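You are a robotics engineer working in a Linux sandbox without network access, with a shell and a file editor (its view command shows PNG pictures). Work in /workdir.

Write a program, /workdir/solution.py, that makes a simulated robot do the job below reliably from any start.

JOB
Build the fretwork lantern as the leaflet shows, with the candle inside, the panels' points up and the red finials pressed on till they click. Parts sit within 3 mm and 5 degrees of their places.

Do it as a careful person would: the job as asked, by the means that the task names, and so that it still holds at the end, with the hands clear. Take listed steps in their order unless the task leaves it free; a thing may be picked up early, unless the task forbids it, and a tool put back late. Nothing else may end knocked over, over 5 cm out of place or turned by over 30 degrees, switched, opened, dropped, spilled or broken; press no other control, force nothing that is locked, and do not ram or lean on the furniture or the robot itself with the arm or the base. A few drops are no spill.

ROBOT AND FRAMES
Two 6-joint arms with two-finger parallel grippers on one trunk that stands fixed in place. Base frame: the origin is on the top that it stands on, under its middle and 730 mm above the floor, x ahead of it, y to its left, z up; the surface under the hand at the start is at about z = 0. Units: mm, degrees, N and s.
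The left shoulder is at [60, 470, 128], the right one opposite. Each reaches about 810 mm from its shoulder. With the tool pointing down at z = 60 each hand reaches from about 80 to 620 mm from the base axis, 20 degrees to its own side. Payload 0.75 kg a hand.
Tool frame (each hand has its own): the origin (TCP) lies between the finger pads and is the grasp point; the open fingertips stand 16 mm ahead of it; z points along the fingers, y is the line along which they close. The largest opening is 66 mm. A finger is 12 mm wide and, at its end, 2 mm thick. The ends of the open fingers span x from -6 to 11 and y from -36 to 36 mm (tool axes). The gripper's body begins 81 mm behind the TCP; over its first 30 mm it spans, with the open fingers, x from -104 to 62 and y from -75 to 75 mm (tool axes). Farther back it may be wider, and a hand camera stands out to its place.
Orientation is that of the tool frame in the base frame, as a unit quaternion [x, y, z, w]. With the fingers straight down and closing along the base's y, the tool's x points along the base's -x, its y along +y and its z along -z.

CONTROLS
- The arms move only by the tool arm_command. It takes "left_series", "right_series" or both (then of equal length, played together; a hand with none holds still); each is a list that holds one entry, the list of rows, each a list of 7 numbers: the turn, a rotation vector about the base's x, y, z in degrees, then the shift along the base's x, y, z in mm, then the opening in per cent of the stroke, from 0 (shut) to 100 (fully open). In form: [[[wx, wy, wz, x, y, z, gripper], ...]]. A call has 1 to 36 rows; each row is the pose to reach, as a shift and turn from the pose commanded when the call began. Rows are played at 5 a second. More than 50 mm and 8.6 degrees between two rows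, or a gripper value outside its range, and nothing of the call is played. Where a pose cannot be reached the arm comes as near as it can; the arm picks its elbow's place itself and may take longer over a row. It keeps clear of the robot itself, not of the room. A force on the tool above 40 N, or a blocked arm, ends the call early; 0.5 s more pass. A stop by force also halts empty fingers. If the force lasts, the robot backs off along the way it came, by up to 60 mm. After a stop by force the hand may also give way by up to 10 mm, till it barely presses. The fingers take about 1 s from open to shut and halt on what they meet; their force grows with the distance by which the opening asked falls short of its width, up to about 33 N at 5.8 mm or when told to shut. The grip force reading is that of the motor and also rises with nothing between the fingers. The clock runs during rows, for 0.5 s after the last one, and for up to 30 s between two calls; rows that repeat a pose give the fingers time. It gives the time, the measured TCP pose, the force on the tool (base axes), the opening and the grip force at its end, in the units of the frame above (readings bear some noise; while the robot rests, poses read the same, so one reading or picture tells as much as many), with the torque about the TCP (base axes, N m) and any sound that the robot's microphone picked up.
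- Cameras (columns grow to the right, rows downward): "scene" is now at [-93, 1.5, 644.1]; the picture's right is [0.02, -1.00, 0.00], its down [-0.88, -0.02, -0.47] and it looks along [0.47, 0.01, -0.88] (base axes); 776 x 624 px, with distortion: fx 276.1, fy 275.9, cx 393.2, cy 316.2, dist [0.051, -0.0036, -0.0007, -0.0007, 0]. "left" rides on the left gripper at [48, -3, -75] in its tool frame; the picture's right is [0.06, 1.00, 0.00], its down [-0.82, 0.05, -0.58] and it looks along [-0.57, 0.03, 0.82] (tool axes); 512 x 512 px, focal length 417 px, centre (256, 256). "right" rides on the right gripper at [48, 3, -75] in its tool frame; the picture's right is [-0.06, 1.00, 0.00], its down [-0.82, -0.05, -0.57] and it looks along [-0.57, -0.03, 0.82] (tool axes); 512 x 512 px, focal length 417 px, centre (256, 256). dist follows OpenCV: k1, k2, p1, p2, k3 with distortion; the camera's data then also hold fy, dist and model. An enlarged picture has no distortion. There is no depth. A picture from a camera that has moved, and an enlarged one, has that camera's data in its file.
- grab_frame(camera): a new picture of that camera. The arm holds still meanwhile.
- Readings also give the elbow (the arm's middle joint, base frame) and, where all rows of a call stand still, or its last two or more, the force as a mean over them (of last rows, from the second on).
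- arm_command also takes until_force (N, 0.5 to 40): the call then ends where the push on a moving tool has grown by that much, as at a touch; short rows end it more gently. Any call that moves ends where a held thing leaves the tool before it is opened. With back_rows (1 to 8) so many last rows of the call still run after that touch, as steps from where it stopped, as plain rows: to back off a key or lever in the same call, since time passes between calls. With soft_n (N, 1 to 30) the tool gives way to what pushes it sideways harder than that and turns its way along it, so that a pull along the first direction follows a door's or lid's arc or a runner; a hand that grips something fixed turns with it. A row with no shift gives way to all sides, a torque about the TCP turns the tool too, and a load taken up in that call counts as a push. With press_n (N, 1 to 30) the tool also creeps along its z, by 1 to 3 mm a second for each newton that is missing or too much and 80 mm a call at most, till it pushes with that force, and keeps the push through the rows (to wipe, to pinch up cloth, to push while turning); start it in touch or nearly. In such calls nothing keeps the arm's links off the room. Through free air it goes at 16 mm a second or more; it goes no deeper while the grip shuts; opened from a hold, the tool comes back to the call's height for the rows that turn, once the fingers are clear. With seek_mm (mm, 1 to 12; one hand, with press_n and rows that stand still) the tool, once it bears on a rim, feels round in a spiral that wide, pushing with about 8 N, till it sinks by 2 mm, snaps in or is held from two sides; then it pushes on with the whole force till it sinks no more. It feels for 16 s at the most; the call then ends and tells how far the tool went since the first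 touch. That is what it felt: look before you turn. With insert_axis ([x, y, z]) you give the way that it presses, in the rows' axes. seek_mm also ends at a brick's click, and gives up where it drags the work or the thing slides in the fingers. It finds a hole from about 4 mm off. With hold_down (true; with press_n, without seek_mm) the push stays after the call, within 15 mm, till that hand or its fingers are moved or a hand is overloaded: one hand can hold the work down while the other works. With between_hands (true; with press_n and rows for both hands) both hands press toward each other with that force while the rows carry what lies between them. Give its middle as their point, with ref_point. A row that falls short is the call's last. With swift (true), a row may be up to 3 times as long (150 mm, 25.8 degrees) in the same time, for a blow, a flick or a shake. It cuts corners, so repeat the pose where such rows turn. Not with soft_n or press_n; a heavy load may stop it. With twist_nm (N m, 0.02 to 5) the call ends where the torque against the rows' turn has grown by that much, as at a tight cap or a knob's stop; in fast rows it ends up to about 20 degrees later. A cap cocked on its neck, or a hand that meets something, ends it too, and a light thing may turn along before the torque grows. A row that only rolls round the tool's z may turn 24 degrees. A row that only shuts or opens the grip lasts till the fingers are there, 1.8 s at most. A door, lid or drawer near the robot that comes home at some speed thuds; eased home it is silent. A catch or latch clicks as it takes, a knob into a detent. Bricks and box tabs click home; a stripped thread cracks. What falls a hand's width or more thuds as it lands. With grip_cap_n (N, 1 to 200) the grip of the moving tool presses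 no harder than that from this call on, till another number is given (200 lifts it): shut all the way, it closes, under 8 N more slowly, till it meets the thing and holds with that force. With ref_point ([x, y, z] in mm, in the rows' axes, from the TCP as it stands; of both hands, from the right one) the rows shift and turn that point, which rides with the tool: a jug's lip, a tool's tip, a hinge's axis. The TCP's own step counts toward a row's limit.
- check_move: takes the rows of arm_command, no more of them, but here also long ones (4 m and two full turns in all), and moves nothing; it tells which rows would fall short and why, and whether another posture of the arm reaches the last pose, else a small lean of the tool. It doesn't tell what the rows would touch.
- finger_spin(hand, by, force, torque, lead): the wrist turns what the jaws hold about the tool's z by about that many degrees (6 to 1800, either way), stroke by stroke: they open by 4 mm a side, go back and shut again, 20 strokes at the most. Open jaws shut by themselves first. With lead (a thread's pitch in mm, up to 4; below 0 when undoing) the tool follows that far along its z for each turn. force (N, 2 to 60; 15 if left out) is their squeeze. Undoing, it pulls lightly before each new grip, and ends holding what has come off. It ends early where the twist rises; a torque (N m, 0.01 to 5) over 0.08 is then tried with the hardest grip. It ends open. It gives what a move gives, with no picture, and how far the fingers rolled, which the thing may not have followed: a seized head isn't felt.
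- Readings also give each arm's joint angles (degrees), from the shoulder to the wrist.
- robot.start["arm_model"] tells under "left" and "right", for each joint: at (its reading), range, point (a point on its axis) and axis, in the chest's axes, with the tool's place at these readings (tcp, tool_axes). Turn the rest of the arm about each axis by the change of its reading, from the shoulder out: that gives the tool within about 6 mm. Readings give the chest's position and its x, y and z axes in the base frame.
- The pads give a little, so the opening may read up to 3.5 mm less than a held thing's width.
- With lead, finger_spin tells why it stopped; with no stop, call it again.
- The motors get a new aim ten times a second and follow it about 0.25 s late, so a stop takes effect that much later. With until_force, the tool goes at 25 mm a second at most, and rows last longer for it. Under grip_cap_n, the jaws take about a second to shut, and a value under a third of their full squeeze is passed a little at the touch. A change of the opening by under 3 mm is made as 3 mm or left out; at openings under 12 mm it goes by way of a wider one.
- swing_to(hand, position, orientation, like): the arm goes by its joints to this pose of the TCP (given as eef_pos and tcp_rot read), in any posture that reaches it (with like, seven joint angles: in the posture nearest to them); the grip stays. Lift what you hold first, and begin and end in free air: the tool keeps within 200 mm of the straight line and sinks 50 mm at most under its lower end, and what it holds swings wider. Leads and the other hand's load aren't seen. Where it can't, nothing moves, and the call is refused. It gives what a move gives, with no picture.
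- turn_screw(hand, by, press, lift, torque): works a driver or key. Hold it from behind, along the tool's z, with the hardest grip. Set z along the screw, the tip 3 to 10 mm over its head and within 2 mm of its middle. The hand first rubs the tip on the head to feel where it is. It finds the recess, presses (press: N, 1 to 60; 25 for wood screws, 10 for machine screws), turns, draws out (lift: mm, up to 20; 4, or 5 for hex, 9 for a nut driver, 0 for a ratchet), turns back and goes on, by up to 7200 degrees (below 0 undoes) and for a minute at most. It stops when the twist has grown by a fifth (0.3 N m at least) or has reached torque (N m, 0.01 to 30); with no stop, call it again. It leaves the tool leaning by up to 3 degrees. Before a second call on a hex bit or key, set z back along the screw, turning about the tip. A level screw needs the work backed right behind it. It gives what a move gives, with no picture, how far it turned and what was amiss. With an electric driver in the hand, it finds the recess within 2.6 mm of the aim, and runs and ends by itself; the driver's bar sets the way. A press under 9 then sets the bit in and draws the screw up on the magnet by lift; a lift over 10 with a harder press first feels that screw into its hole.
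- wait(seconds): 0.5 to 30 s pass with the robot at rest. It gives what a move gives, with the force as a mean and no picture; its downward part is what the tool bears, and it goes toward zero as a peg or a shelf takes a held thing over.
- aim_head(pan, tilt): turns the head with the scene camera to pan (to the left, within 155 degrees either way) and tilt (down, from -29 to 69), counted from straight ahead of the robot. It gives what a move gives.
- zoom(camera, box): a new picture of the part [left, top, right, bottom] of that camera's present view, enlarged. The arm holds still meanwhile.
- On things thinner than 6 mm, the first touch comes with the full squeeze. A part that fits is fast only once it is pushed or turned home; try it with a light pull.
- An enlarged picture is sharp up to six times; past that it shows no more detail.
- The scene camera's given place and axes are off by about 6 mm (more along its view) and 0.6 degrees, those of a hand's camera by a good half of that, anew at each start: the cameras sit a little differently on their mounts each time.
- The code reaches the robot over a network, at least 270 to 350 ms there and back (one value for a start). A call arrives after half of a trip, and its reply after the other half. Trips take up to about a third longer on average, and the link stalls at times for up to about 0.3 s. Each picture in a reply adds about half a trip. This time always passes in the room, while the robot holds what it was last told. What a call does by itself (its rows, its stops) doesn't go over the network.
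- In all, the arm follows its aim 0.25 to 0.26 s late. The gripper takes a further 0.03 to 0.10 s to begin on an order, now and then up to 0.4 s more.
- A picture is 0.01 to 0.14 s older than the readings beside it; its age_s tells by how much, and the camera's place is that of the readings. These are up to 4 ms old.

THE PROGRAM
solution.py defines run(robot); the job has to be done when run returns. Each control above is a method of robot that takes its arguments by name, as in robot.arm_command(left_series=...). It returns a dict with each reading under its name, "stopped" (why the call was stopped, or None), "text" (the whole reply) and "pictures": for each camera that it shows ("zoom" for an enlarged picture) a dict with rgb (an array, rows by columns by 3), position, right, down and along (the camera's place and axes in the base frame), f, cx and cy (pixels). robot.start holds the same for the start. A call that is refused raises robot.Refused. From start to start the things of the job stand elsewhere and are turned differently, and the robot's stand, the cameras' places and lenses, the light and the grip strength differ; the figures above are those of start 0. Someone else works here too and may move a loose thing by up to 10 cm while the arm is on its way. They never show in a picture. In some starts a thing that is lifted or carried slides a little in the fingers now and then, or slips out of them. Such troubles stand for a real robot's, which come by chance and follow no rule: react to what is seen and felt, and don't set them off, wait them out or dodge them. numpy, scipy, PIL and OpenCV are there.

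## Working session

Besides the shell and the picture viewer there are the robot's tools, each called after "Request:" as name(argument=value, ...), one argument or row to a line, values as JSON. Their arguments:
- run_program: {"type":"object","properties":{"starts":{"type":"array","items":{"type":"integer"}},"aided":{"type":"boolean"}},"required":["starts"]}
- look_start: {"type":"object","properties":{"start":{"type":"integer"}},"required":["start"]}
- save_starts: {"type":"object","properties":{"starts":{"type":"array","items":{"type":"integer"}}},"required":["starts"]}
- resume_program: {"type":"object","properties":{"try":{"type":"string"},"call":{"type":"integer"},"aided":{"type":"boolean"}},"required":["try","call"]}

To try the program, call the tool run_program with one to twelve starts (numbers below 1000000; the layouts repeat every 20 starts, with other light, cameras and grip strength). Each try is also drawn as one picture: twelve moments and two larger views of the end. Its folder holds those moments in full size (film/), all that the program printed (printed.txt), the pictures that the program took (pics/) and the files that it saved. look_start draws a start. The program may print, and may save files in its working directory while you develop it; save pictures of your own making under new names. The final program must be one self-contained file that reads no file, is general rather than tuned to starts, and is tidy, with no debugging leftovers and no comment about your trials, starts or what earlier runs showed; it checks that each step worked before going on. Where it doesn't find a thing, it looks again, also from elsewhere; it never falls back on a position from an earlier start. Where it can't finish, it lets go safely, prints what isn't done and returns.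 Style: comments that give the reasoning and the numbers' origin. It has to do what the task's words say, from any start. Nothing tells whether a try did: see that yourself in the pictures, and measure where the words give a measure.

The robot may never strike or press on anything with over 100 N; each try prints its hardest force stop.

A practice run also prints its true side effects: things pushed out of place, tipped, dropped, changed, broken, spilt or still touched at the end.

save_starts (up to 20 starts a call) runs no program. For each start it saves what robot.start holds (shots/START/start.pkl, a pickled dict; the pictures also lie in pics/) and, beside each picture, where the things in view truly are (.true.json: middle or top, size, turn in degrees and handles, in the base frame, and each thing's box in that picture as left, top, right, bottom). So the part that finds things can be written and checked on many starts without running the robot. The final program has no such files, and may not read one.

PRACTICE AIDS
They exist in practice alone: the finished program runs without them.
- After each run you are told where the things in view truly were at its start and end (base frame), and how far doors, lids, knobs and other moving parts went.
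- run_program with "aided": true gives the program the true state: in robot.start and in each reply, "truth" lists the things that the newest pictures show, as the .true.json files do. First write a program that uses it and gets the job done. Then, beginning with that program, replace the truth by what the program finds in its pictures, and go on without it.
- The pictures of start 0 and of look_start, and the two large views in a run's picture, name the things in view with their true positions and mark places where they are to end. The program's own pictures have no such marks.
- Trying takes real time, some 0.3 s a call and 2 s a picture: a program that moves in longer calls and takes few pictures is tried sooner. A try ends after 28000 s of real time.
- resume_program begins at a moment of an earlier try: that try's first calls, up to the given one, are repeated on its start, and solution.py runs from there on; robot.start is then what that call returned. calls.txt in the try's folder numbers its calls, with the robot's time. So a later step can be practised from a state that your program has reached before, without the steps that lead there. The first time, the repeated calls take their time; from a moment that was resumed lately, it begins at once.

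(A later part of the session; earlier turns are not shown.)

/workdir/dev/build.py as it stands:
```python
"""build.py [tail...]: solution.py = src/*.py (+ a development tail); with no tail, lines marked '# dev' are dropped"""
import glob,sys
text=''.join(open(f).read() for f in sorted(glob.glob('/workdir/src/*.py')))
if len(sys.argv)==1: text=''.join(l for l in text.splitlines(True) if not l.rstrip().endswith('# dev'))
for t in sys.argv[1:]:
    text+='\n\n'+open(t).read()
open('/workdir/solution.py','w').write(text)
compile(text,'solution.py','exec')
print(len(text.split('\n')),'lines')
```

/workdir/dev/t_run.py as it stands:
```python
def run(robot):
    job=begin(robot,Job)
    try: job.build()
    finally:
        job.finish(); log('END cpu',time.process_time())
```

```bash
cd /workdir; python3 dev/build.py dev/common.py dev/t_run.py; cat src/j_job.py
```

```text
2080 lines


# ----------------------------------------------------------------------------
# The job.
# ----------------------------------------------------------------------------
class Job(Table):
    GUIDES = {CANDLE: CUP, PANEL: POST, ROOF: POST, FINIAL: ROOF, COWL: ROOF}       # what each kind goes into
    RELAY = 4.0         # the price of setting a part down and taking it anew
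    ELBOW_ROOM = 135.0  # loose parts nearer to the lantern's axis can't be taken once it stands

    def __init__(self, robot):
        super().__init__(robot)
        self.site, self.placed = None, False

    # -- where to build --
    @staticmethod
    def rise(kind):
        """How far above its seat a part is clear of the lantern."""
        return kind.entry + (PIN if kind is PANEL else 0) + 10

    def lift(self, thing):
        if thing is not self.foot and apart(thing.pose, self.foot.pose) < FOOT.radius and thing.pose[2, 3] > 12:
            return self.rise(thing.kind)
        return 28 if thing.rest.rack else 12

    @staticmethod
    def gaps(points, solids):
        """The room round each of these points."""
        flat = points.reshape(-1, 3)
        return np.min([solid.distance(apply(inv(T), flat)) for solid, T in solids], axis=0).reshape(points.shape[:-1])

    def choose_site(self):
        """The place for the foot at which the arms can best bring every part to its seat."""
        sites = [frame([x, y, 0], rot_z(a)) for x in range(130, 350, 15) for y in range(-150, 200, 15) for a in range(0, 90, 15)]
        sites = np.array([self.foot.pose] + sites)
        small = [thing for thing in self.loose() if thing.kind.round]
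        rim = np.array([(x, y, 10, 1) for x in range(-64, 65, 16) for y in range(-64, 65, 16)])
        room = self.gaps((rim @ sites.transpose(0, 2, 1))[..., :3], self.solids(but=small + [self.foot])).min(axis=1)
        room[0] = 30.0
        sites, price = sites[room > 8], np.maximum(25 - room[room > 8], 0) / 10
        price[1:] += self.RELAY / 2
        for thing in small:
            price += self.RELAY / 2 * np.array([self.in_the_way(thing, site) for site in sites])
        for kind in (POST, PANEL, ROOF, FINIAL, COWL, CUP):
            sources = [handling(self.arms, kind, [thing.pose], self.lift(thing))[0] for thing in self.loose(kind)]
            for seat in kind.seats if sources else []:
                there = handling(self.arms, kind, sites @ seat, self.rise(kind))
                relayed = there.min(axis=1) + (self.RELAY / 2 if kind.standing else np.inf)
                direct = [(there + here - here.min()).min(axis=1) if np.isfinite(here.min()) else relayed for here in sources]
                price += np.minimum(direct, relayed).mean(axis=0) * (1.0 if kind.standing is None else 0.5)
            sites, price = (k[np.argsort(price)[:300]] for k in (sites, price))
        # The head should see every panel's face, not its edge.
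        sight = np.degrees(np.arctan2(*(sites[:, :2, 3] - self.head.eye[:2]).T[::-1]))
        price += np.maximum(25 - np.abs(wrap([yaw_of(site) for site in sites] - sight, 90)), 0) / 10
        self.site = sites[price.argmin()]
        log('site', brief(self.site), round(price.min(), 1), 'foot', brief(self.foot.pose))  # dev

    def in_the_way(self, thing, site):
        if thing.kind in (CUP, CANDLE):         # these are taken while the foot is still bare
            return np.abs(apply(inv(site), thing.pose[:3, 3])[:2]).max() < 64 + thing.kind.radius + 14
        return apart(thing.pose, site) < self.ELBOW_ROOM + thing.kind.radius

    # -- bringing parts --
    def plan(self, thing, goals, rise):
        return make_plan(self.ready, self.solids(but=[thing]), thing, self.lift(thing), goals, rise)

    def plan_relay(self, thing, goals, rise):
        """A plan that stands a thing on a free spot from which it can be brought to one of goals,
        at the cost of both moves."""
        kind = thing.kind
        if kind.standing is None:
            return None
        spots = np.array([frame([x, y, 0], rot_z(a)) for x in range(110, 440, 20) for y in range(-340, 341, 20)
                          for a in ([0] if kind.round else [0, 30, 60])])
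        room = self.gaps(spots[:, :3, 3] + 10 * UP, self.solids(but=[thing])) - kind.radius
        free = (room > 15) & np.array([thing is self.foot or apart(spot, self.site) > self.ELBOW_ROOM + kind.radius + 10
                                       for spot in spots])
        spots, price = spots[free], np.maximum(50 - room[free], 0) / 15
        there = handling(self.ready, kind, spots, 12)
        price += (there + handling(self.ready, kind, [thing.pose], self.lift(thing))).min(axis=1)
        price += (there + handling(self.arms, kind, goals, rise).min(axis=0)[:there.shape[1]]).min(axis=1) if self.ready == self.arms else 0
        price += lengths(spots[:, :3, 3] - thing.pose[:3, 3]) / 400
        best = None
        for k in np.argsort(price)[:5]:
            first = np.isfinite(price[k]) and self.plan(thing, [spots[k]], 12)
            second = first and make_plan(self.arms, self.solids(but=[thing]), Thing(kind, spots[k], kind.standing), 12, goals, rise)
            if second:
                first.cost += second.cost + self.RELAY
                best = first if best is None or first.cost < best.cost else best
        return best

    def fetch(self, things, goals, rise):
        """Takes one of the things in a grasp that serves for one of goals, by way of a free spot if need be."""
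        for _ in range(6):
            direct = min(filter(None, (self.plan(thing, goals, rise) for thing in things)), key=lambda p: p.cost, default=None)
            plans = [direct] if direct else []
            if not direct or direct.cost > 2 * self.RELAY:
                plans += filter(None, (self.plan_relay(thing, goals, rise) for thing in things))
            if not plans:
                raise Trouble(f"neither arm can bring the {things[0].kind.name} to its place")
            plan = min(plans, key=lambda p: p.cost)
            log(plan.thing.kind.name, 'direct' if plan is direct else 'RELAY', plan.arm.name, round(plan.cost, 1), 'lean', round(180 - tilt_of(plan.grasp)), brief(plan.source), brief(plan.goal))  # dev
            if self.take(plan, self.lift(plan.thing)):
                if plan is direct:
                    return plan.arm
                self.set_down(plan.arm, plan.goal)
        raise Trouble(f"the {things[0].kind.name} can't be got hold of")

    @property
    def busy(self):
        """The arm that holds something, if any."""
        return next((arm for arm in self.arms if arm.load), None)

    def station(self, arm, goals, rise):
        """Of the held part's poses at goals, the best one for the way that it is held now.
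        It does no harm if a fingertip touches down a little before the part does."""
        kind = arm.load.kind
        goal = best_station(Room(arm, self.solids(), kind.opening), kind, goals, inv(arm.hold), rise, least=-2.0)[1]
        if goal is None:
            raise Trouble(f"the {kind.name} can't be put in its place as it is held")
        return goal

    def clear_site(self):
        for _ in range(12):
            thing = next((t for t in self.loose() if t.kind.round and self.in_the_way(t, self.site)), None)
            plan = thing and self.plan_relay(thing, [self.site @ seat for seat in thing.kind.seats], self.rise(thing.kind))
            if not plan:
                return
            log(thing.kind.name, 'ASIDE', plan.arm.name, round(plan.cost, 1), 'lean', round(180 - tilt_of(plan.grasp)), brief(plan.source), brief(plan.goal))  # dev
            if self.take(plan, self.lift(thing)):
                self.set_down(plan.arm, plan.goal)

    def on_site(self, within):
        """Whether the foot is within so many millimetres, and as many degrees, of its site."""
        turn = wrap(yaw_of(self.foot.pose) - yaw_of(self.site), 90)
        return apart(self.foot.pose, self.site) < within and abs(turn) < within

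    def place_foot(self):
        """Clears the site and brings the foot there; and again if someone moves the foot while it is bare."""
        if self.built() or self.placed and self.on_site(20):
            return
        if self.busy and self.busy.load is not self.foot:
            self.put_back(self.busy)
        if not self.busy:
            self.clear_site()
        if self.busy or not self.on_site(6):
            arm = self.busy or self.fetch([self.foot], [self.site], 12)
            self.set_down(arm, self.station(arm, [self.site], 12))
        self.calibrate_all()
        self.placed = True

    # -- putting parts in --
    def guides(self, kind, place):
        return [g for g in self.built(self.GUIDES.get(kind, FOOT)) if apart(g.place, place) < 70]

    def watch(self, arm, kind, place):
        """Pictures from the hand and from the head, which tell how the lantern stands.
        What is left of each camera's error is taken out by fitting the lantern in its picture."""
        parts = [part for part in self.built() if KIT.index(part.kind) < KIT.index(kind) and not part.kind.round]
        lantern, others = self.lantern(parts), self.solids(but=[self.foot] + parts)
        views = [arm.look(), self.head_shot(apply(self.foot.pose @ place, 0.5 * kind.entry * UP))]
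        if arm.load:
            arm.load.pose = arm.carried
            others += arm.load.solids()
        fit = fit_pose(views[1:], lantern, self.foot.pose, [1.5, 1.5, 0.03, 0.02, 0.02, 1.0], others, tries=500)
        if fit.support > 0.6 and fit.count > 40:
            self.put(self.foot, upright(shifted(fit.pose, -fit.pose[2, 3] * UP)))
        fits = [fit_pose([view], lantern, self.foot.pose, [0.7, 0.7, 0.5, 0.1, 0.1, 0.15], others, tries=400) for view in views]
        found = [(view, fit) for view, fit in zip(views, fits) if fit.support > 0.55 and fit.count > 20]
        if not found:
            raise Trouble("the lantern isn't where it was")
        for view, fit in found:
            view.correct(self.foot.pose @ inv(fit.pose))
        return views

    def mouth(self, views, kind, place):
        """A part's pose as it first touches its place, allowing for how the parts that guide it stand just now."""
        T, guides = shifted(place, kind.entry * UP), self.guides(kind, place)
        if guides:
            points = np.array([[*(g.place if g.kind is POST else T)[:2, 3], T[2, 3]] for g in guides])
            moved = []
            for guide, point in zip(guides, points):
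                fit = self.fit(views, guide, [guide.pose], [0.4, 0.4, 0.1, 0.4, 0.4, 0.1 if guide.kind.round else 0.8])
                seat = inv(self.foot.pose) @ fit.pose if fit.support > 0.7 else guide.seat
                moved.append(apply(seat @ inv(guide.place), point) - point)
            levers = points - T[:3, 3]
            turn = np.cross(levers, moved)[:, 2].sum() / ((levers ** 2).sum() + 1.0)
            T = nudged(T, np.r_[np.mean(moved, axis=0)[:2], 0, 0, 0, np.degrees(turn)])
            log('      guides', np.array(moved)[:, :2].ravel())  # dev
        return self.foot.pose @ T

    def enter(self, arm, place, turn):
        """Gets the held part's tips into their holes. The arm lands within about half a millimetre of its aim, which
        is all the play there is, so it touches down lightly, looks, and tries again with the miss taken out.
        Returns where the arm's readings put the part, less where it is seen."""
        thing, kind = arm.load, arm.load.kind
        middle, bias = kind.tips.mean(axis=0), None
        for attempt in range(16):
            views = self.watch(arm, kind, place)
            self.see_load(arm, views, 0.5)
            mouth = self.mouth(views, kind, place) @ turn
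            offset = apply(arm.carried, middle) - apply(thing.pose, middle)
            miss = apply(thing.pose, kind.tips) - apply(mouth, kind.tips)
            log('   try', attempt, 'miss', miss.mean(axis=0), round(miss[:, 2].max(), 1), 'turn', difference(thing.pose, mouth)[3:], 'F', arm.reply[arm.name + '_wrist_force'], 'reg', offset)  # dev
            if attempt == 0:
                bias = offset
            elif miss[:, 2].max() < -2.0:
                return offset
            else:
                bias = bias - 0.4 * np.clip(miss.mean(axis=0), -1.5, 1.5) * (1, 1, 0)
                arm.slide(shifted(arm.tool, 4 * UP), pace=3, free=False)
            T = shifted(mouth, bias) @ inv(arm.hold)
            if attempt == 0 and kind is PANEL:          # there are only 2 mm between its ends and the pins
                arm.settle(shifted(T, (PIN + 6) * UP), apply(arm.hold, middle), within=1.0, tries=2)
            arm.slide(shifted(T, 5 * UP), pace=4)
            arm.settle(shifted(T, 5 * UP), apply(arm.hold, middle), within=0.7, tries=2)
            arm.slide(shifted(T, -4.5 * UP), pace=1.5, free=False)
        raise Trouble(f"the {kind.name} won't go into its place")

    def lower(self, arm, place, goal):
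        """Lowers the part to the goal in stages, each checked, and leans on it with 5 to 10 N if it sticks.
        The soft arm presses with about 0.7 N for each millimetre by which its aim lies beyond."""
        thing, kind = arm.load, arm.load.kind
        for stage in np.r_[np.arange(arm.carried[2, 3] - goal[2, 3] - 14, 10, -28), 0]:
            near = stage + (4.0 if stage else 2.0 + kind.proud)
            for push in (0.0 if stage else 3.0, 8.0, 14.0):
                arm.slide(shifted(goal, (stage - push) * UP) @ inv(arm.hold), pace=3, free=False)
                log('   lower', round(stage), push, difference(arm.carried, goal), arm.reply[arm.name + '_wrist_force'])  # dev
                if arm.carried[2, 3] - goal[2, 3] < near:
                    break
                self.see_load(arm, self.watch(arm, kind, place), 0.5)       # it may only have slid in the fingers
                log('   looked', round(thing.pose[2, 3] - place[2, 3], 1))  # dev
                if thing.pose[2, 3] - place[2, 3] < near:
                    break
            else:
                raise Trouble(f"the {kind.name} sticks on its way in")

    def bring(self, kind, place):
        """Fetches a part, lowers it into its place and lets go of it."""
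        goals, rise = [self.foot.pose @ place], self.rise(kind)
        if not self.busy and not self.loose(kind):
            self.hunt(kind)
        if not self.busy and not self.loose(kind):
            raise Trouble(f"no {kind.name} is to be seen")
        arm = self.busy or self.fetch(self.loose(kind), goals, rise)
        thing, goal = arm.load, self.station(arm, goals, rise)
        turn = inv(goals[0]) @ goal
        self.go(arm, arm.joints_for(shifted(goal, rise * UP) @ inv(arm.hold)))
        arm.snapped = False
        offset = self.enter(arm, place, turn)
        self.lower(arm, place, shifted(self.foot.pose @ place @ turn, offset))
        thing.place = thing.seat = place
        thing.done = kind is FINIAL and arm.snapped
        self.leave(arm)
        return thing

    def sits(self, thing):
        """Looks whether a part sits in its place: in the hand's and the head's picture together,
        or else in either alone, since the two may disagree by a millimetre."""
        kind, place = thing.kind, thing.place
        views = self.watch(min(self.arms, key=lambda arm: apart(arm.tool, self.foot.pose)), kind, place)
        middle, sigma = kind.core.mean(axis=0), [1.0, 1.0, 1.0, 0.7, 0.7, 0.1 if kind.round else 1.0]
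        for some, enough in ((views, 0.8), (views[1:], 0.7), (views[:1], 0.7)):
            fit = self.fit(some, thing, [shifted(self.foot.pose @ place, kind.proud * UP)], sigma)
            seat = inv(self.foot.pose) @ fit.pose
            log('   left at', round(fit.support, 2), fit.count, difference(seat, place), len(some))  # dev
            if (fit.support > enough and fit.count > 25 and tilt_of(seat) < 4
                    and norm(apply(seat, middle) - apply(place, middle)) < 3.0 + kind.proud):
                thing.pose, thing.seat = fit.pose, seat
                return True
        return False

    def press_on(self, finial):
        """Presses a finial on with the end of the shut fingers, since it would slide in their grip.
        It clicks at 10 to 20 N."""
        ways = []
        for arm, lean in itertools.product(self.ready, (0, 10, -10, 20, -20, 30, -30)):
            R, point = pointing(0, lean), TIP + (5.5 * np.sign(lean), 0, 0)         # the end's lowest point
            touch = frame(FINIAL_HEIGHT * UP - R @ point, R)
            room = Room(arm, self.solids(but=[finial]), 0.0)
            price, pose = best_station(room, FINIAL, [upright(finial.pose)], touch, 15)
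            if pose is not None:
                ways.append((price + (lean / 10) ** 2 + apart(arm.tool, pose) / 200, arm, point, pose @ touch))
        if not ways:
            raise Trouble("neither arm can press on the finial")
        _, arm, point, T = min(ways, key=lambda way: way[0])
        self.use(arm)
        self.go(arm, arm.joints_for(shifted(T, 15 * UP)), opening=0.0)
        arm.snapped = False
        arm.slide(shifted(T, 5 * UP), pace=4)
        arm.settle(shifted(T, 5 * UP), point, within=1.0, tries=3)
        arm.slide(T, pace=2, free=False)
        for force in range(9, 37, 3):
            arm.bear(arm.readings(T), point, force)
            log('   press', arm.name, force, apply(arm.tool, point) - apply(T, point), difference(arm.tool, T)[3:], arm.reply[arm.name + '_wrist_force'])  # dev
            if arm.snapped or arm.reply[arm.name + "_wrist_force"][2] > 27:      # the robot stops at 40 N
                break
        finial.done = arm.snapped
        arm.bear(arm.readings(T), point, 0)
        arm.draw_back(20)
        if not finial.done:
            raise Trouble("the finial didn't click")

    def install(self, kind, place):
        """Fills a place; tried again, it goes on from where it got to."""
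        self.place_foot()
        thing = next((part for part in self.built(kind) if np.allclose(part.place, place)), None)
        thing = thing or self.bring(kind, place)
        if not thing.done and not self.sits(thing):
            self.use(None)          # the hand may have been in the head's way
            if not self.sits(thing):
                thing.pose = self.fit([self.head_shot(thing.pose[:3, 3])], thing, [thing.pose], [2, 2, 5, 3, 3, 2], 2500).pose
                thing.seat = thing.place = None
                raise Trouble(f"the {kind.name} doesn't sit in its place")
        if kind is FINIAL and not thing.done:
            self.press_on(thing)
        thing.done = True

    # -- when things go wrong --
    def put_back(self, arm):
        """Lowers the held thing to where it came from, into its rack if it had one, and lets go."""
        thing = arm.load
        above = shifted(thing.home, 24 * UP) @ inv(arm.hold)
        self.go(arm, arm.joints_for(shifted(above, 6 * UP)))
        for _ in range(5):
            arm.settle(above, apply(arm.hold, thing.kind.tips.mean(axis=0)), within=0.7, tries=3)
            arm.slide(shifted(above, -27 * UP), pace=3, free=False)
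            if arm.carried[2, 3] - thing.home[2, 3] < 10:
                break
        self.leave(arm)

    def recover(self):
        """Takes stock: what the fingers still hold, and where everything else is."""
        for arm in self.arms:
            arm.relax()
            if arm.load and arm.opening < min(0.4 * arm.load.kind.width, 3.0):
                self.put(arm.load, upright(shifted(arm.carried, -arm.carried[2, 3] * UP)))
                arm.load = arm.hold = None
            if not arm.load and arm.asked == 0:
                arm.grip(min(arm.opening + 14, Arm.STROKE))
                arm.draw_back(BACK_OFF)
        self.locate()

    def insist(self, step, *arguments):
        """Tries a step till it works, seven times at the most. Returns whether it did.
        A part that has failed twice in one grasp is put back, to be taken anew."""
        for attempt in range(7):
            try:
                if attempt:
                    self.recover()
                if self.busy and attempt % 2 == 0:
                    self.put_back(self.busy)
                step(*arguments)
                checkpoint(self, step.__name__ + str(len(self.built())))  # dev
                return True
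            except Trouble as trouble:
                print(f"Trouble: {trouble}.")
                log('TROUBLE', trouble)  # dev
        return False

    # -- the whole of it --
    def find_foot(self):
        self.survey()
        if not self.foot:
            self.hunt(FOOT)
        if not self.foot:
            raise Trouble("the foot is not to be seen")
        self.calibrate_all()

    def find_kit(self):
        self.survey()
        for kind in KIT:
            if self.lacking(kind):
                self.hunt(kind)
        self.choose_site()

    def unfilled(self, kind):
        filled = [part.place for part in self.built(kind) if part.done]
        return [place for place in kind.seats if not any(np.allclose(place, other) for other in filled)]

    def build(self):
        for step in (self.find_foot, self.find_kit, self.place_foot):
            if step.__name__ in self.__dict__.setdefault('steps', []): continue  # dev
            self.steps.append(step.__name__)  # dev
            if not self.insist(step):
                return
        for kind in KIT[1:]:
            for place in self.unfilled(kind):
                if not self.insist(self.install, kind, place):
                    return

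    def finish(self):
        """Empties the hands and takes them clear."""
        try:
            if self.busy:
                self.put_back(self.busy)
            self.use(None)
        except Trouble as trouble:
            print(f"Trouble: {trouble}.")
        left = [f"{kind.name} ({len(self.unfilled(kind))})" for kind in KIT[1:] if self.unfilled(kind)]
        print("Not yet built in: " + ", ".join(left) if left else "The lantern is built.")


def run(robot):
    job = Job(robot)
    try:
        job.build()
    finally:
        job.finish()
```

Request:
run_program(
  starts=[2,6,7,8,11,13,14,16,17,18],
)

```text
start 2: the program ran to its end; ended at 1325 s after 609 calls; force stops 0; side effects: none; picture: runs/030_start2/film.png
truly, at the start (base frame, mm): lantern foot middle [163.0, 17.0, 11.0], turned 131.0 degrees; grooved post middle [173.0, 336.0, 75.0], turned 0.0 degrees; fretwork panel middle [303.0, 322.0, 56.0], turned 0.0 degrees; grooved post middle [173.0, 282.0, 75.0], turned 90.0 degrees; fretwork panel middle [303.0, 268.0, 56.0], turned 0.0 degrees; grooved post middle [173.0, 228.0, 75.0], turned -90.0 degrees; fretwork panel middle [303.0, 218.0, 56.0], turned 0.0 degrees; grooved post middle [173.0, 174.0, 75.0], turned 0.0 degrees; fretwork panel middle [303.0, 168.0, 56.0], turned 0.0 degrees; brass candle cup middle [142.0, -193.0, 7.0], turned 7.0 degrees; votive candle middle [295.0, -44.0, 20.0], turned 117.0 degrees; lantern roof middle [348.0, -155.0, 17.0], turned -90.0 degrees; brass cowl middle [345.0, -299.0, 20.0], turned 136.0 degrees; wooden finial middle [20.0, -196.0, 12.0], turned -27.0 degrees; wooden finial middle [249.0, -227.0, 12.0], turned 117.0 degrees; wooden finial middle [288.0, 101.0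, 12.0], turned 123.0 degrees
truly, at the end (base frame, mm): lantern foot middle [236.0, 44.0, 11.0], turned 134.0 degrees; grooved post middle [236.0, 109.0, 77.0], turned 44.0 degrees; grooved post middle [171.0, 45.0, 77.0], turned 134.0 degrees; fretwork panel middle [204.0, 77.0, 74.0], turned 44.0 degrees; fretwork panel middle [202.0, 12.0, 74.0], turned -46.0 degrees; grooved post middle [235.0, -21.0, 77.0], turned -135.0 degrees; fretwork panel middle [269.0, 11.0, 74.0], turned 44.0 degrees; lantern roof middle [235.0, 44.0, 132.0], turned -135.0 degrees; brass cowl middle [236.0, 45.0, 150.0], turned -150.0 degrees; wooden finial middle [235.0, -21.0, 149.0], turned -28.0 degrees; wooden finial middle [236.0, 109.0, 149.0], turned 102.0 degrees; wooden finial middle [301.0, 43.0, 149.0], turned 2.0 degrees; wooden finial middle [171.0, 45.0, 149.0], turned -15.0 degrees
Trouble: the cup isn't where it was.
The lantern is built.

start 6: the program ran to its end; ended at 1336 s after 598 calls; force stops 0; side effects: none; picture: runs/030_start6/film.png
truly, at the start (base frame, mm): lantern foot middle [190.0, 42.0, 11.0], turned -89.0 degrees; grooved post middle [173.0, 336.0, 75.0], turned 0.0 degrees; fretwork panel middle [303.0, 322.0, 56.0], turned 0.0 degrees; grooved post middle [173.0, 282.0, 75.0], turned 90.0 degrees; fretwork panel middle [303.0, 268.0, 56.0], turned 0.0 degrees; grooved post middle [173.0, 228.0, 75.0], turned -90.0 degrees; fretwork panel middle [303.0, 218.0, 56.0], turned 0.0 degrees; grooved post middle [173.0, 174.0, 75.0], turned 0.0 degrees; fretwork panel middle [303.0, 168.0, 56.0], turned 0.0 degrees; brass candle cup middle [66.0, -161.0, 7.0], turned -152.0 degrees; votive candle middle [149.0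, -76.0, 20.0], turned 18.0 degrees; lantern roof middle [348.0, -155.0, 17.0], turned -90.0 degrees; brass cowl middle [316.0, 21.0, 20.0], turned 95.0 degrees; wooden finial middle [222.0, -220.0, 12.0], turned 128.0 degrees; wooden finial middle [165.0, -340.0, 12.0], turned -39.0 degrees; wooden finial middle [252.0, -292.0, 12.0], turned 70.0 degrees
truly, at the end (base frame, mm): lantern foot middle [248.0, 39.0, 11.0], turned -105.0 degrees; grooved post middle [191.0, 7.0, 77.0], turned 165.0 degrees; fretwork panel middle [292.0, 27.0, 74.0], turned 74.0 degrees; grooved post middle [216.0, 96.0, 77.0], turned 75.0 degrees; fretwork panel middle [261.0, 84.0, 74.0], turned -16.0 degrees; grooved post middle [280.0, -17.0, 77.0], turned -105.0 degrees; fretwork panel middle [204.0, 52.0, 74.0], turned -106.0 degrees; grooved post middle [305.0, 72.0, 77.0], turned -15.0 degrees; fretwork panel middle [236.0, -6.0, 74.0], turned 165.0 degrees; brass candle cup middle [247.0, 40.0, 24.0], turned -159.0 degrees; votive candle middle [248.0, 41.0, 40.0], turned -42.0 degrees; lantern roof middle [247.0, 40.0, 132.0], turned 165.0 degrees; brass cowl middle [247.0, 40.0, 150.0], turned 125.0 degrees; wooden finial middle [216.0, 96.0, 149.0], turned 142.0 degrees; wooden finial middle [280.0, -17.0, 149.0], turned 5.0 degrees; wooden finial middle [305.0, 72.0, 149.0], turned 130.0 degrees
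The lantern is built.

start 7: the program ran to its end; ended at 1375 s after 603 calls; force stops 0; side effects: none; picture: runs/030_start7/film.png
truly, at the start (base frame, mm): lantern foot middle [175.0, -36.0, 11.0], turned 37.0 degrees; grooved post middle [173.0, 336.0, 75.0], turned 0.0 degrees; fretwork panel middle [303.0, 322.0, 56.0], turned 0.0 degrees; grooved post middle [173.0, 282.0, 75.0], turned 90.0 degrees; fretwork panel middle [303.0, 268.0, 56.0], turned 0.0 degrees; grooved post middle [173.0, 228.0, 75.0], turned -90.0 degrees; fretwork panel middle [303.0, 218.0, 56.0], turned 0.0 degrees; grooved post middle [173.0, 174.0, 75.0], turned 0.0 degrees; fretwork panel middle [303.0, 168.0, 56.0], turned 0.0 degrees; brass candle cup middle [203.0, -280.0, 7.0], turned 0.0 degrees; votive candle middle [109.0, -173.0, 20.0], turned 37.0 degrees; lantern roof middle [359.0, -154.0, 17.0], turned -94.0 degrees; brass cowl middle [272.0, -381.0, 20.0], turned 103.0 degrees; wooden finial middle [-10.0, -204.0, 12.0], turned -68.0 degrees; wooden finial middle [18.0, 91.0, 12.0], turned 13.0 degrees; wooden finial middle [47.0, -130.0, 12.0], turned 5.0 degrees
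truly, at the end (base frame, mm): lantern foot middle [250.0, 47.0, 11.0], turned 75.0 degrees; grooved post middle [194.0, 15.0, 77.0], turned 165.0 degrees; grooved post middle [217.0, 104.0, 77.0], turned 75.0 degrees; grooved post middle [283.0, -9.0, 77.0], turned -105.0 degrees; fretwork panel middle [205.0, 59.0, 74.0], turned -105.0 degrees; fretwork panel middle [238.0, 3.0, 74.0], turned 165.0 degrees; lantern roof middle [250.0, 47.0, 132.0], turned 165.0 degrees; brass cowl middle [250.0, 47.0, 150.0], turned 150.0 degrees; wooden finial middle [217.0, 104.0, 149.0], turned -124.0 degrees; wooden finial middle [194.0, 15.0, 149.0], turned 31.0 degrees; wooden finial middle [306.0, 80.0, 149.0], turned -56.0 degrees; wooden finial middle [283.0, -9.0, 149.0], turned -30.0 degrees
Trouble: the finial isn't where it was.
The lantern is built.

start 8: the program ran to its end; ended at 1693 s after 718 calls; force stops 0; side effects: none; picture: runs/030_start8/film.png
truly, at the start (base frame, mm): lantern foot middle [345.0, 14.0, 11.0], turned 114.0 degrees; grooved post middle [273.0, 336.0, 75.0], turned 0.0 degrees; fretwork panel middle [403.0, 322.0, 56.0], turned 0.0 degrees; grooved post middle [273.0, 282.0, 75.0], turned 90.0 degrees; fretwork panel middle [403.0, 268.0, 56.0], turned 0.0 degrees; grooved post middle [273.0, 228.0, 75.0], turned -90.0 degrees; fretwork panel middle [403.0, 218.0, 56.0], turned 0.0 degrees; grooved post middle [273.0, 174.0, 75.0], turned 0.0 degrees; fretwork panel middle [403.0, 168.0, 56.0], turned 0.0 degrees; brass candle cup middle [71.0, -155.0, 7.0], turned 108.0 degrees; votive candle middle [243.0, -334.0, 20.0], turned 145.0 degrees; lantern roof middle [394.0, -205.0, 14.0], turned -97.0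 degrees; brass cowl middle [530.0, -343.0, 20.0], turned 41.0 degrees; wooden finial middle [77.0, 145.0, 12.0], turned -52.0 degrees; wooden finial middle [157.0, -76.0, 12.0], turned 97.0 degrees; wooden finial middle [263.0, -252.0, 12.0], turned 37.0 degrees
truly, at the end (base frame, mm): lantern foot middle [249.0, 49.0, 11.0], turned 165.0 degrees; grooved post middle [193.0, 16.0, 77.0], turned 166.0 degrees; fretwork panel middle [294.0, 37.0, 74.0], turned 75.0 degrees; grooved post middle [216.0, 106.0, 77.0], turned 76.0 degrees; fretwork panel middle [261.0, 94.0, 74.0], turned -15.0 degrees; grooved post middle [283.0, -7.0, 77.0], turned -105.0 degrees; fretwork panel middle [205.0, 61.0, 74.0], turned 76.0 degrees; grooved post middle [306.0, 82.0, 77.0], turned -15.0 degrees; fretwork panel middle [238.0, 5.0, 74.0], turned 166.0 degrees; lantern roof middle [249.0, 50.0, 132.0], turned 166.0 degrees; brass cowl middle [394.0, -96.0, 17.0], turned 89.0 degrees; wooden finial middle [193.0, 16.0, 149.0], turned -96.0 degrees; wooden finial middle [216.0, 106.0, 149.0], turned 39.0 degrees; wooden finial middle [282.0, -7.0, 149.0], turned 84.0 degrees; wooden finial middle [306.0, 82.0, 149.0], turned 131.0 degrees; sliding fretwork lid middle [156.0, 790.0, 22.0], turned -90.0 degrees
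Trouble: the right arm was stopped: stopped in row 8 (right hand): the held thing left the tool; the commanded pose is now the measured one.
Trouble: the right arm was stopped: stopped in row 13 (right hand): the held thing left the tool; the commanded pose is now the measured one.
Trouble: no cowl is to be seen.
Trouble: no cowl is to be seen.
Trouble: no cowl is to be seen.
Trouble: no cowl is to be seen.
Trouble: no cowl is to be seen.
Trouble: no cowl is to be seen.
Not yet built in: cowl (1)

start 11: the program ran to its end; ended at 834 s after 382 calls; force stops 0; side effects: none; picture: runs/030_start11/film.png
truly, at the start (base frame, mm): lantern foot middle [419.0, -57.0, 11.0], turned -92.0 degrees; grooved post middle [273.0, 236.0, 75.0], turned 0.0 degrees; fretwork panel middle [403.0, 222.0, 56.0], turned 0.0 degrees; grooved post middle [273.0, 182.0, 75.0], turned 90.0 degrees; fretwork panel middle [403.0, 168.0, 56.0], turned 0.0 degrees; grooved post middle [273.0, 128.0, 75.0], turned -90.0 degrees; fretwork panel middle [403.0, 118.0, 56.0], turned 0.0 degrees; grooved post middle [273.0, 74.0, 75.0], turned 0.0 degrees; fretwork panel middle [403.0, 68.0, 56.0], turned 0.0 degrees; brass candle cup middle [247.0, -23.0, 7.0], turned 142.0 degrees; votive candle middle [228.0, -223.0, 20.0], turned -68.0 degrees; lantern roof middle [448.0, -255.0, 17.0], turned -90.0 degrees; brass cowl middle [40.0, -187.0, 20.0], turned 37.0 degrees; wooden finial middle [396.0, -350.0, 12.0], turned 55.0 degrees; wooden finial middle [248.0, -130.0, 12.0], turned -13.0 degrees; wooden finial middle [325.0, -399.0, 12.0], turned -145.0 degrees
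truly, at the end (base frame, mm): lantern foot middle [176.0, 187.0, 11.0], turned -91.0 degrees; grooved post middle [223.0, 233.0, 77.0], turned -1.0 degrees; fretwork panel middle [403.0, 193.0, 62.0], turned 0.0 degrees; grooved post middle [130.0, 142.0, 77.0], turned 179.0 degrees; fretwork panel middle [402.0, 166.0, 56.0], turned 0.0 degrees; grooved post middle [222.0, 141.0, 77.0], turned -90.0 degrees; fretwork panel middle [404.0, 118.0, 56.0], turned 0.0 degrees; grooved post middle [131.0, 234.0, 77.0], turned 89.0 degrees; fretwork panel middle [403.0, 68.0, 56.0], turned 0.0 degrees; brass candle cup middle [177.0, 187.0, 24.0], turned 90.0 degrees; votive candle middle [178.0, 186.0, 40.0], turned -55.0 degrees; lantern roof middle [448.0, -255.0, 17.0], turned -90.0 degrees; brass cowl middle [40.0, -187.0, 20.0], turned 37.0 degrees; wooden finial middle [396.0, -350.0, 12.0], turned 55.0 degrees; wooden finial middle [248.0, -130.0, 12.0], turned -13.0 degrees; wooden finial middle [325.0, -399.0, 12.0], turned -145.0 degrees
Trouble: the panel can't be put in its place as it is held.
Trouble: the panel can't be put in its place as it is held.
Trouble: the panel can't be put in its place as it is held.
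Trouble: the panel can't be put in its place as it is held.
Trouble: the panel isn't where it was.
Trouble: the fingers can't get round the panel.
Trouble: the panel can't be put in its place as it is held.
Not yet built in: panel (4), roof (1), finial (4), cowl (1)

start 13: the program ran to its end; ended at 319 s after 152 calls; force stops 0; side effects: none; picture: runs/030_start13/film.png
truly, at the start (base frame, mm): lantern foot middle [336.0, 64.0, 11.0], turned -158.0 degrees; grooved post middle [273.0, 336.0, 75.0], turned 0.0 degrees; fretwork panel middle [403.0, 322.0, 56.0], turned 0.0 degrees; grooved post middle [273.0, 282.0, 75.0], turned 90.0 degrees; fretwork panel middle [403.0, 268.0, 56.0], turned 0.0 degrees; grooved post middle [273.0, 228.0, 75.0], turned -90.0 degrees; fretwork panel middle [403.0, 218.0, 56.0], turned 0.0 degrees; grooved post middle [273.0, 174.0, 75.0], turned 0.0 degrees; fretwork panel middle [403.0, 168.0, 56.0], turned 0.0 degrees; brass candle cup middle [489.0, -244.0, 7.0], turned 71.0 degrees; votive candle middle [348.0, -134.0, 20.0], turned 60.0 degrees; lantern roof middle [466.0, -129.0, 16.0], turned -91.0 degrees; brass cowl middle [174.0, -158.0, 20.0], turned -175.0 degrees; wooden finial middle [342.0, -219.0, 12.0], turned -159.0 degrees; wooden finial middle [239.0, -74.0, 12.0], turned -40.0 degrees; wooden finial middle [126.0, -243.0, 12.0], turned -131.0 degrees
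truly, at the end (base frame, mm): lantern foot middle [313.0, 58.0, 11.0], turned 164.0 degrees; grooved post middle [273.0, 336.0, 75.0], turned 0.0 degrees; fretwork panel middle [403.0, 322.0, 56.0], turned 0.0 degrees; grooved post middle [273.0, 282.0, 75.0], turned 90.0 degrees; fretwork panel middle [403.0, 268.0, 56.0], turned 0.0 degrees; grooved post middle [273.0, 228.0, 75.0], turned -90.0 degrees; fretwork panel middle [403.0, 218.0, 56.0], turned 0.0 degrees; grooved post middle [273.0, 174.0, 75.0], turned 0.0 degrees; fretwork panel middle [403.0, 168.0, 56.0], turned 0.0 degrees; brass candle cup middle [489.0, -210.0, 18.0], turned 65.0 degrees; votive candle middle [348.0, -134.0, 20.0], turned 60.0 degrees; lantern roof middle [466.0, -129.0, 16.0], turned -91.0 degrees; brass cowl middle [174.0, -158.0, 20.0], turned -175.0 degrees; wooden finial middle [342.0, -219.0, 12.0], turned -159.0 degrees; wooden finial middle [239.0, -74.0, 12.0], turned -40.0 degrees; wooden finial middle [126.0, -243.0, 12.0], turned -131.0 degrees
Trouble: the right arm was stopped: stopped in row 8 (right hand): the held thing left the tool; the commanded pose is now the measured one.
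Trouble: neither arm can bring the cup to its place.
Trouble: neither arm can bring the cup to its place.
Trouble: neither arm can bring the cup to its place.
Trouble: neither arm can bring the cup to its place.
Trouble: neither arm can bring the cup to its place.
Trouble: neither arm can bring the cup to its place.
Not yet built in: cup (1), candle (1), post (4), panel (4), roof (1), finial (4), cowl (1)

start 14: the program ran to its end; ended at 1405 s after 689 calls; force stops 0; side effects: none; picture: runs/030_start14/film.png
truly, at the start (base frame, mm): lantern foot middle [318.0, 47.0, 11.0], turned -3.0 degrees; grooved post middle [173.0, 336.0, 75.0], turned 0.0 degrees; fretwork panel middle [303.0, 322.0, 56.0], turned 0.0 degrees; grooved post middle [173.0, 282.0, 75.0], turned 90.0 degrees; fretwork panel middle [303.0, 268.0, 56.0], turned 0.0 degrees; grooved post middle [173.0, 228.0, 75.0], turned -90.0 degrees; fretwork panel middle [303.0, 218.0, 56.0], turned 0.0 degrees; grooved post middle [173.0, 174.0, 75.0], turned 0.0 degrees; fretwork panel middle [303.0, 168.0, 56.0], turned 0.0 degrees; brass candle cup middle [213.0, -175.0, 7.0], turned 151.0 degrees; votive candle middle [8.0, -204.0, 20.0], turned -136.0 degrees; lantern roof middle [333.0, -125.0, 14.0], turned -98.0 degrees; brass cowl middle [295.0, -285.0, 20.0], turned -13.0 degrees; wooden finial middle [197.0, -95.0, 12.0], turned -52.0 degrees; wooden finial middle [159.0, -267.0, 12.0], turned -49.0 degrees; wooden finial middle [43.0, -286.0, 12.0], turned -20.0 degrees
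truly, at the end (base frame, mm): lantern foot middle [246.0, 45.0, 11.0], turned -16.0 degrees; grooved post middle [303.0, 77.0, 77.0], turned -15.0 degrees; fretwork panel middle [290.0, 32.0, 74.0], turned 75.0 degrees; grooved post middle [214.0, 102.0, 77.0], turned 74.0 degrees; fretwork panel middle [258.0, 89.0, 74.0], turned -16.0 degrees; grooved post middle [278.0, -12.0, 77.0], turned -106.0 degrees; fretwork panel middle [201.0, 57.0, 74.0], turned 74.0 degrees; grooved post middle [189.0, 13.0, 77.0], turned 164.0 degrees; fretwork panel middle [233.0, 1.0, 74.0], turned 164.0 degrees; brass candle cup middle [246.0, 46.0, 24.0], turned 165.0 degrees; votive candle middle [246.0, 47.0, 40.0], turned 164.0 degrees; lantern roof middle [246.0, 45.0, 132.0], turned 164.0 degrees; brass cowl middle [295.0, -285.0, 20.0], turned -13.0 degrees; wooden finial middle [303.0, 77.0, 149.0], turned -82.0 degrees; wooden finial middle [278.0, -12.0, 149.0], turned -80.0 degrees; wooden finial middle [43.0, -286.0, 12.0], turned -20.0 degrees
Trouble: the panel can't be put in its place as it is held.
Trouble: the panel can't be put in its place as it is held.
Trouble: the panel can't be put in its place as it is held.
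Trouble: the panel can't be put in its place as it is held.
Trouble: the panel can't be put in its place as it is held.
Trouble: the panel can't be put in its place as it is held.
Trouble: the right arm was stopped: out of reach.
Trouble: the right arm was stopped: out of reach.
Trouble: the right arm was stopped: out of reach.
Trouble: the right arm was stopped: out of reach.
Trouble: the right arm was stopped: out of reach.
Trouble: the right arm was stopped: out of reach.
Trouble: the right arm was stopped: out of reach.
Not yet built in: finial (2), cowl (1)

start 16: the program ran to its end; ended at 760 s after 374 calls; force stops 0; side effects: none; picture: runs/030_start16/film.png
truly, at the start (base frame, mm): lantern foot middle [425.0, 59.0, 11.0], turned -135.0 degrees; grooved post middle [273.0, 336.0, 75.0], turned 0.0 degrees; fretwork panel middle [403.0, 322.0, 56.0], turned 0.0 degrees; grooved post middle [273.0, 282.0, 75.0], turned 90.0 degrees; fretwork panel middle [403.0, 268.0, 56.0], turned 0.0 degrees; grooved post middle [273.0, 228.0, 75.0], turned -90.0 degrees; fretwork panel middle [403.0, 218.0, 56.0], turned 0.0 degrees; grooved post middle [273.0, 174.0, 75.0], turned 0.0 degrees; fretwork panel middle [403.0, 168.0, 56.0], turned 0.0 degrees; brass candle cup middle [247.0, -177.0, 7.0], turned 96.0 degrees; votive candle middle [234.0, -12.0, 20.0], turned -171.0 degrees; lantern roof middle [396.0, -149.0, 15.0], turned -117.0 degrees; brass cowl middle [108.0, -247.0, 20.0], turned 141.0 degrees; wooden finial middle [190.0, 128.0, 12.0], turned 171.0 degrees; wooden finial middle [219.0, -264.0, 12.0], turned 5.0 degrees; wooden finial middle [285.0, 110.0, 12.0], turned 96.0 degrees
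truly, at the end (base frame, mm): lantern foot middle [303.0, 29.0, 11.0], turned 149.0 degrees; grooved post middle [319.0, -34.0, 77.0], turned -121.0 degrees; fretwork panel middle [403.0, 322.0, 56.0], turned 0.0 degrees; grooved post middle [287.0, 92.0, 77.0], turned 60.0 degrees; fretwork panel middle [403.0, 268.0, 56.0], turned 0.0 degrees; grooved post middle [366.0, 45.0, 77.0], turned -30.0 degrees; fretwork panel middle [403.0, 218.0, 56.0], turned 0.0 degrees; grooved post middle [240.0, 12.0, 77.0], turned 149.0 degrees; fretwork panel middle [403.0, 168.0, 56.0], turned 0.0 degrees; brass candle cup middle [304.0, 28.0, 24.0], turned 96.0 degrees; votive candle middle [305.0, 28.0, 40.0], turned -141.0 degrees; lantern roof middle [396.0, -149.0, 15.0], turned -117.0 degrees; brass cowl middle [108.0, -247.0, 20.0], turned 141.0 degrees; wooden finial middle [190.0, 128.0, 12.0], turned 171.0 degrees; wooden finial middle [219.0, -264.0, 12.0], turned 5.0 degrees; wooden finial middle [142.0, 322.0, 12.0], turned 112.0 degrees
Trouble: neither arm can bring the panel to its place.
Trouble: neither arm can bring the panel to its place.
Trouble: neither arm can bring the panel to its place.
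Trouble: neither arm can bring the panel to its place.
Trouble: neither arm can bring the panel to its place.
Trouble: neither arm can bring the panel to its place.
Trouble: neither arm can bring the panel to its place.
Not yet built in: panel (4), roof (1), finial (4), cowl (1)

start 17: the program ran to its end; ended at 1502 s after 685 calls; force stops 0; side effects: none; picture: runs/030_start17/film.png
truly, at the start (base frame, mm): lantern foot middle [228.0, 48.0, 11.0], turned -88.0 degrees; grooved post middle [173.0, 336.0, 75.0], turned 0.0 degrees; fretwork panel middle [303.0, 322.0, 56.0], turned 0.0 degrees; grooved post middle [173.0, 282.0, 75.0], turned 90.0 degrees; fretwork panel middle [303.0, 268.0, 56.0], turned 0.0 degrees; grooved post middle [173.0, 228.0, 75.0], turned -90.0 degrees; fretwork panel middle [303.0, 218.0, 56.0], turned 0.0 degrees; grooved post middle [173.0, 174.0, 75.0], turned 0.0 degrees; fretwork panel middle [303.0, 168.0, 56.0], turned 0.0 degrees; brass candle cup middle [376.0, 14.0, 7.0], turned 176.0 degrees; votive candle middle [377.0, 99.0, 20.0], turned -10.0 degrees; lantern roof middle [345.0, -183.0, 17.0], turned -84.0 degrees; brass cowl middle [305.0, -318.0, 20.0], turned -30.0 degrees; wooden finial middle [-29.0, -212.0, 12.0], turned -125.0 degrees; wooden finial middle [100.0, -144.0, 12.0], turned 0.0 degrees; wooden finial middle [112.0, 4.0, 12.0], turned -107.0 degrees
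truly, at the end (base frame, mm): lantern foot middle [259.0, 38.0, 11.0], turned -105.0 degrees; grooved post middle [203.0, 6.0, 77.0], turned 165.0 degrees; fretwork panel middle [304.0, 26.0, 74.0], turned 75.0 degrees; grooved post middle [227.0, 94.0, 77.0], turned 75.0 degrees; fretwork panel middle [272.0, 82.0, 74.0], turned -15.0 degrees; grooved post middle [291.0, -19.0, 77.0], turned -106.0 degrees; fretwork panel middle [215.0, 51.0, 74.0], turned -105.0 degrees; grooved post middle [316.0, 70.0, 77.0], turned -15.0 degrees; fretwork panel middle [247.0, -6.0, 74.0], turned 165.0 degrees; brass candle cup middle [259.0, 38.0, 24.0], turned -151.0 degrees; votive candle middle [258.0, 37.0, 40.0], turned -40.0 degrees; lantern roof middle [259.0, 39.0, 132.0], turned 165.0 degrees; brass cowl middle [259.0, 40.0, 150.0], turned 0.0 degrees; wooden finial middle [203.0, 6.0, 149.0], turned 175.0 degrees; wooden finial middle [316.0, 70.0, 149.0], turned -64.0 degrees; wooden finial middle [227.0, 95.0, 149.0], turned -133.0 degrees
Trouble: the cup sticks on its way in.
Trouble: the cup sticks on its way in.
The lantern is built.

start 18: the program ran to its end; ended at 1321 s after 613 calls; force stops 0; side effects: none; picture: runs/030_start18/film.png
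truly, at the start (base frame, mm): lantern foot middle [220.0, 38.0, 11.0], turned -117.0 degrees; grooved post middle [173.0, 336.0, 75.0], turned 0.0 degrees; fretwork panel middle [303.0, 322.0, 56.0], turned 0.0 degrees; grooved post middle [173.0, 282.0, 75.0], turned 90.0 degrees; fretwork panel middle [303.0, 268.0, 56.0], turned 0.0 degrees; grooved post middle [173.0, 228.0, 75.0], turned -90.0 degrees; fretwork panel middle [303.0, 218.0, 56.0], turned 0.0 degrees; grooved post middle [173.0, 174.0, 75.0], turned 0.0 degrees; fretwork panel middle [303.0, 168.0, 56.0], turned 0.0 degrees; brass candle cup middle [362.0, -46.0, 7.0], turned 12.0 degrees; votive candle middle [178.0, -112.0, 20.0], turned 91.0 degrees; lantern roof middle [348.0, -155.0, 17.0], turned -90.0 degrees; brass cowl middle [402.0, -356.0, 20.0], turned 122.0 degrees; wooden finial middle [81.0, -108.0, 12.0], turned 146.0 degrees; wooden finial middle [177.0, -390.0, 12.0], turned -29.0 degrees; wooden finial middle [252.0, -261.0, 12.0], turned -121.0 degrees
truly, at the end (base frame, mm): lantern foot middle [257.0, 43.0, 11.0], turned -106.0 degrees; grooved post middle [314.0, 74.0, 77.0], turned -16.0 degrees; fretwork panel middle [301.0, 30.0, 74.0], turned -106.0 degrees; grooved post middle [225.0, 100.0, 77.0], turned 74.0 degrees; fretwork panel middle [269.0, 87.0, 74.0], turned -16.0 degrees; grooved post middle [288.0, -14.0, 77.0], turned -106.0 degrees; fretwork panel middle [213.0, 56.0, 74.0], turned -106.0 degrees; grooved post middle [199.0, 11.0, 77.0], turned 164.0 degrees; fretwork panel middle [244.0, -2.0, 74.0], turned 164.0 degrees; brass candle cup middle [256.0, 44.0, 24.0], turned 10.0 degrees; votive candle middle [256.0, 44.0, 40.0], turned 120.0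 degrees; lantern roof middle [256.0, 43.0, 132.0], turned -16.0 degrees; brass cowl middle [257.0, 43.0, 150.0], turned 179.0 degrees; wooden finial middle [199.0, 11.0, 149.0], turned 146.0 degrees; wooden finial middle [225.0, 100.0, 149.0], turned -106.0 degrees; wooden finial middle [288.0, -14.0, 149.0], turned -122.0 degrees
The lantern is built.
```

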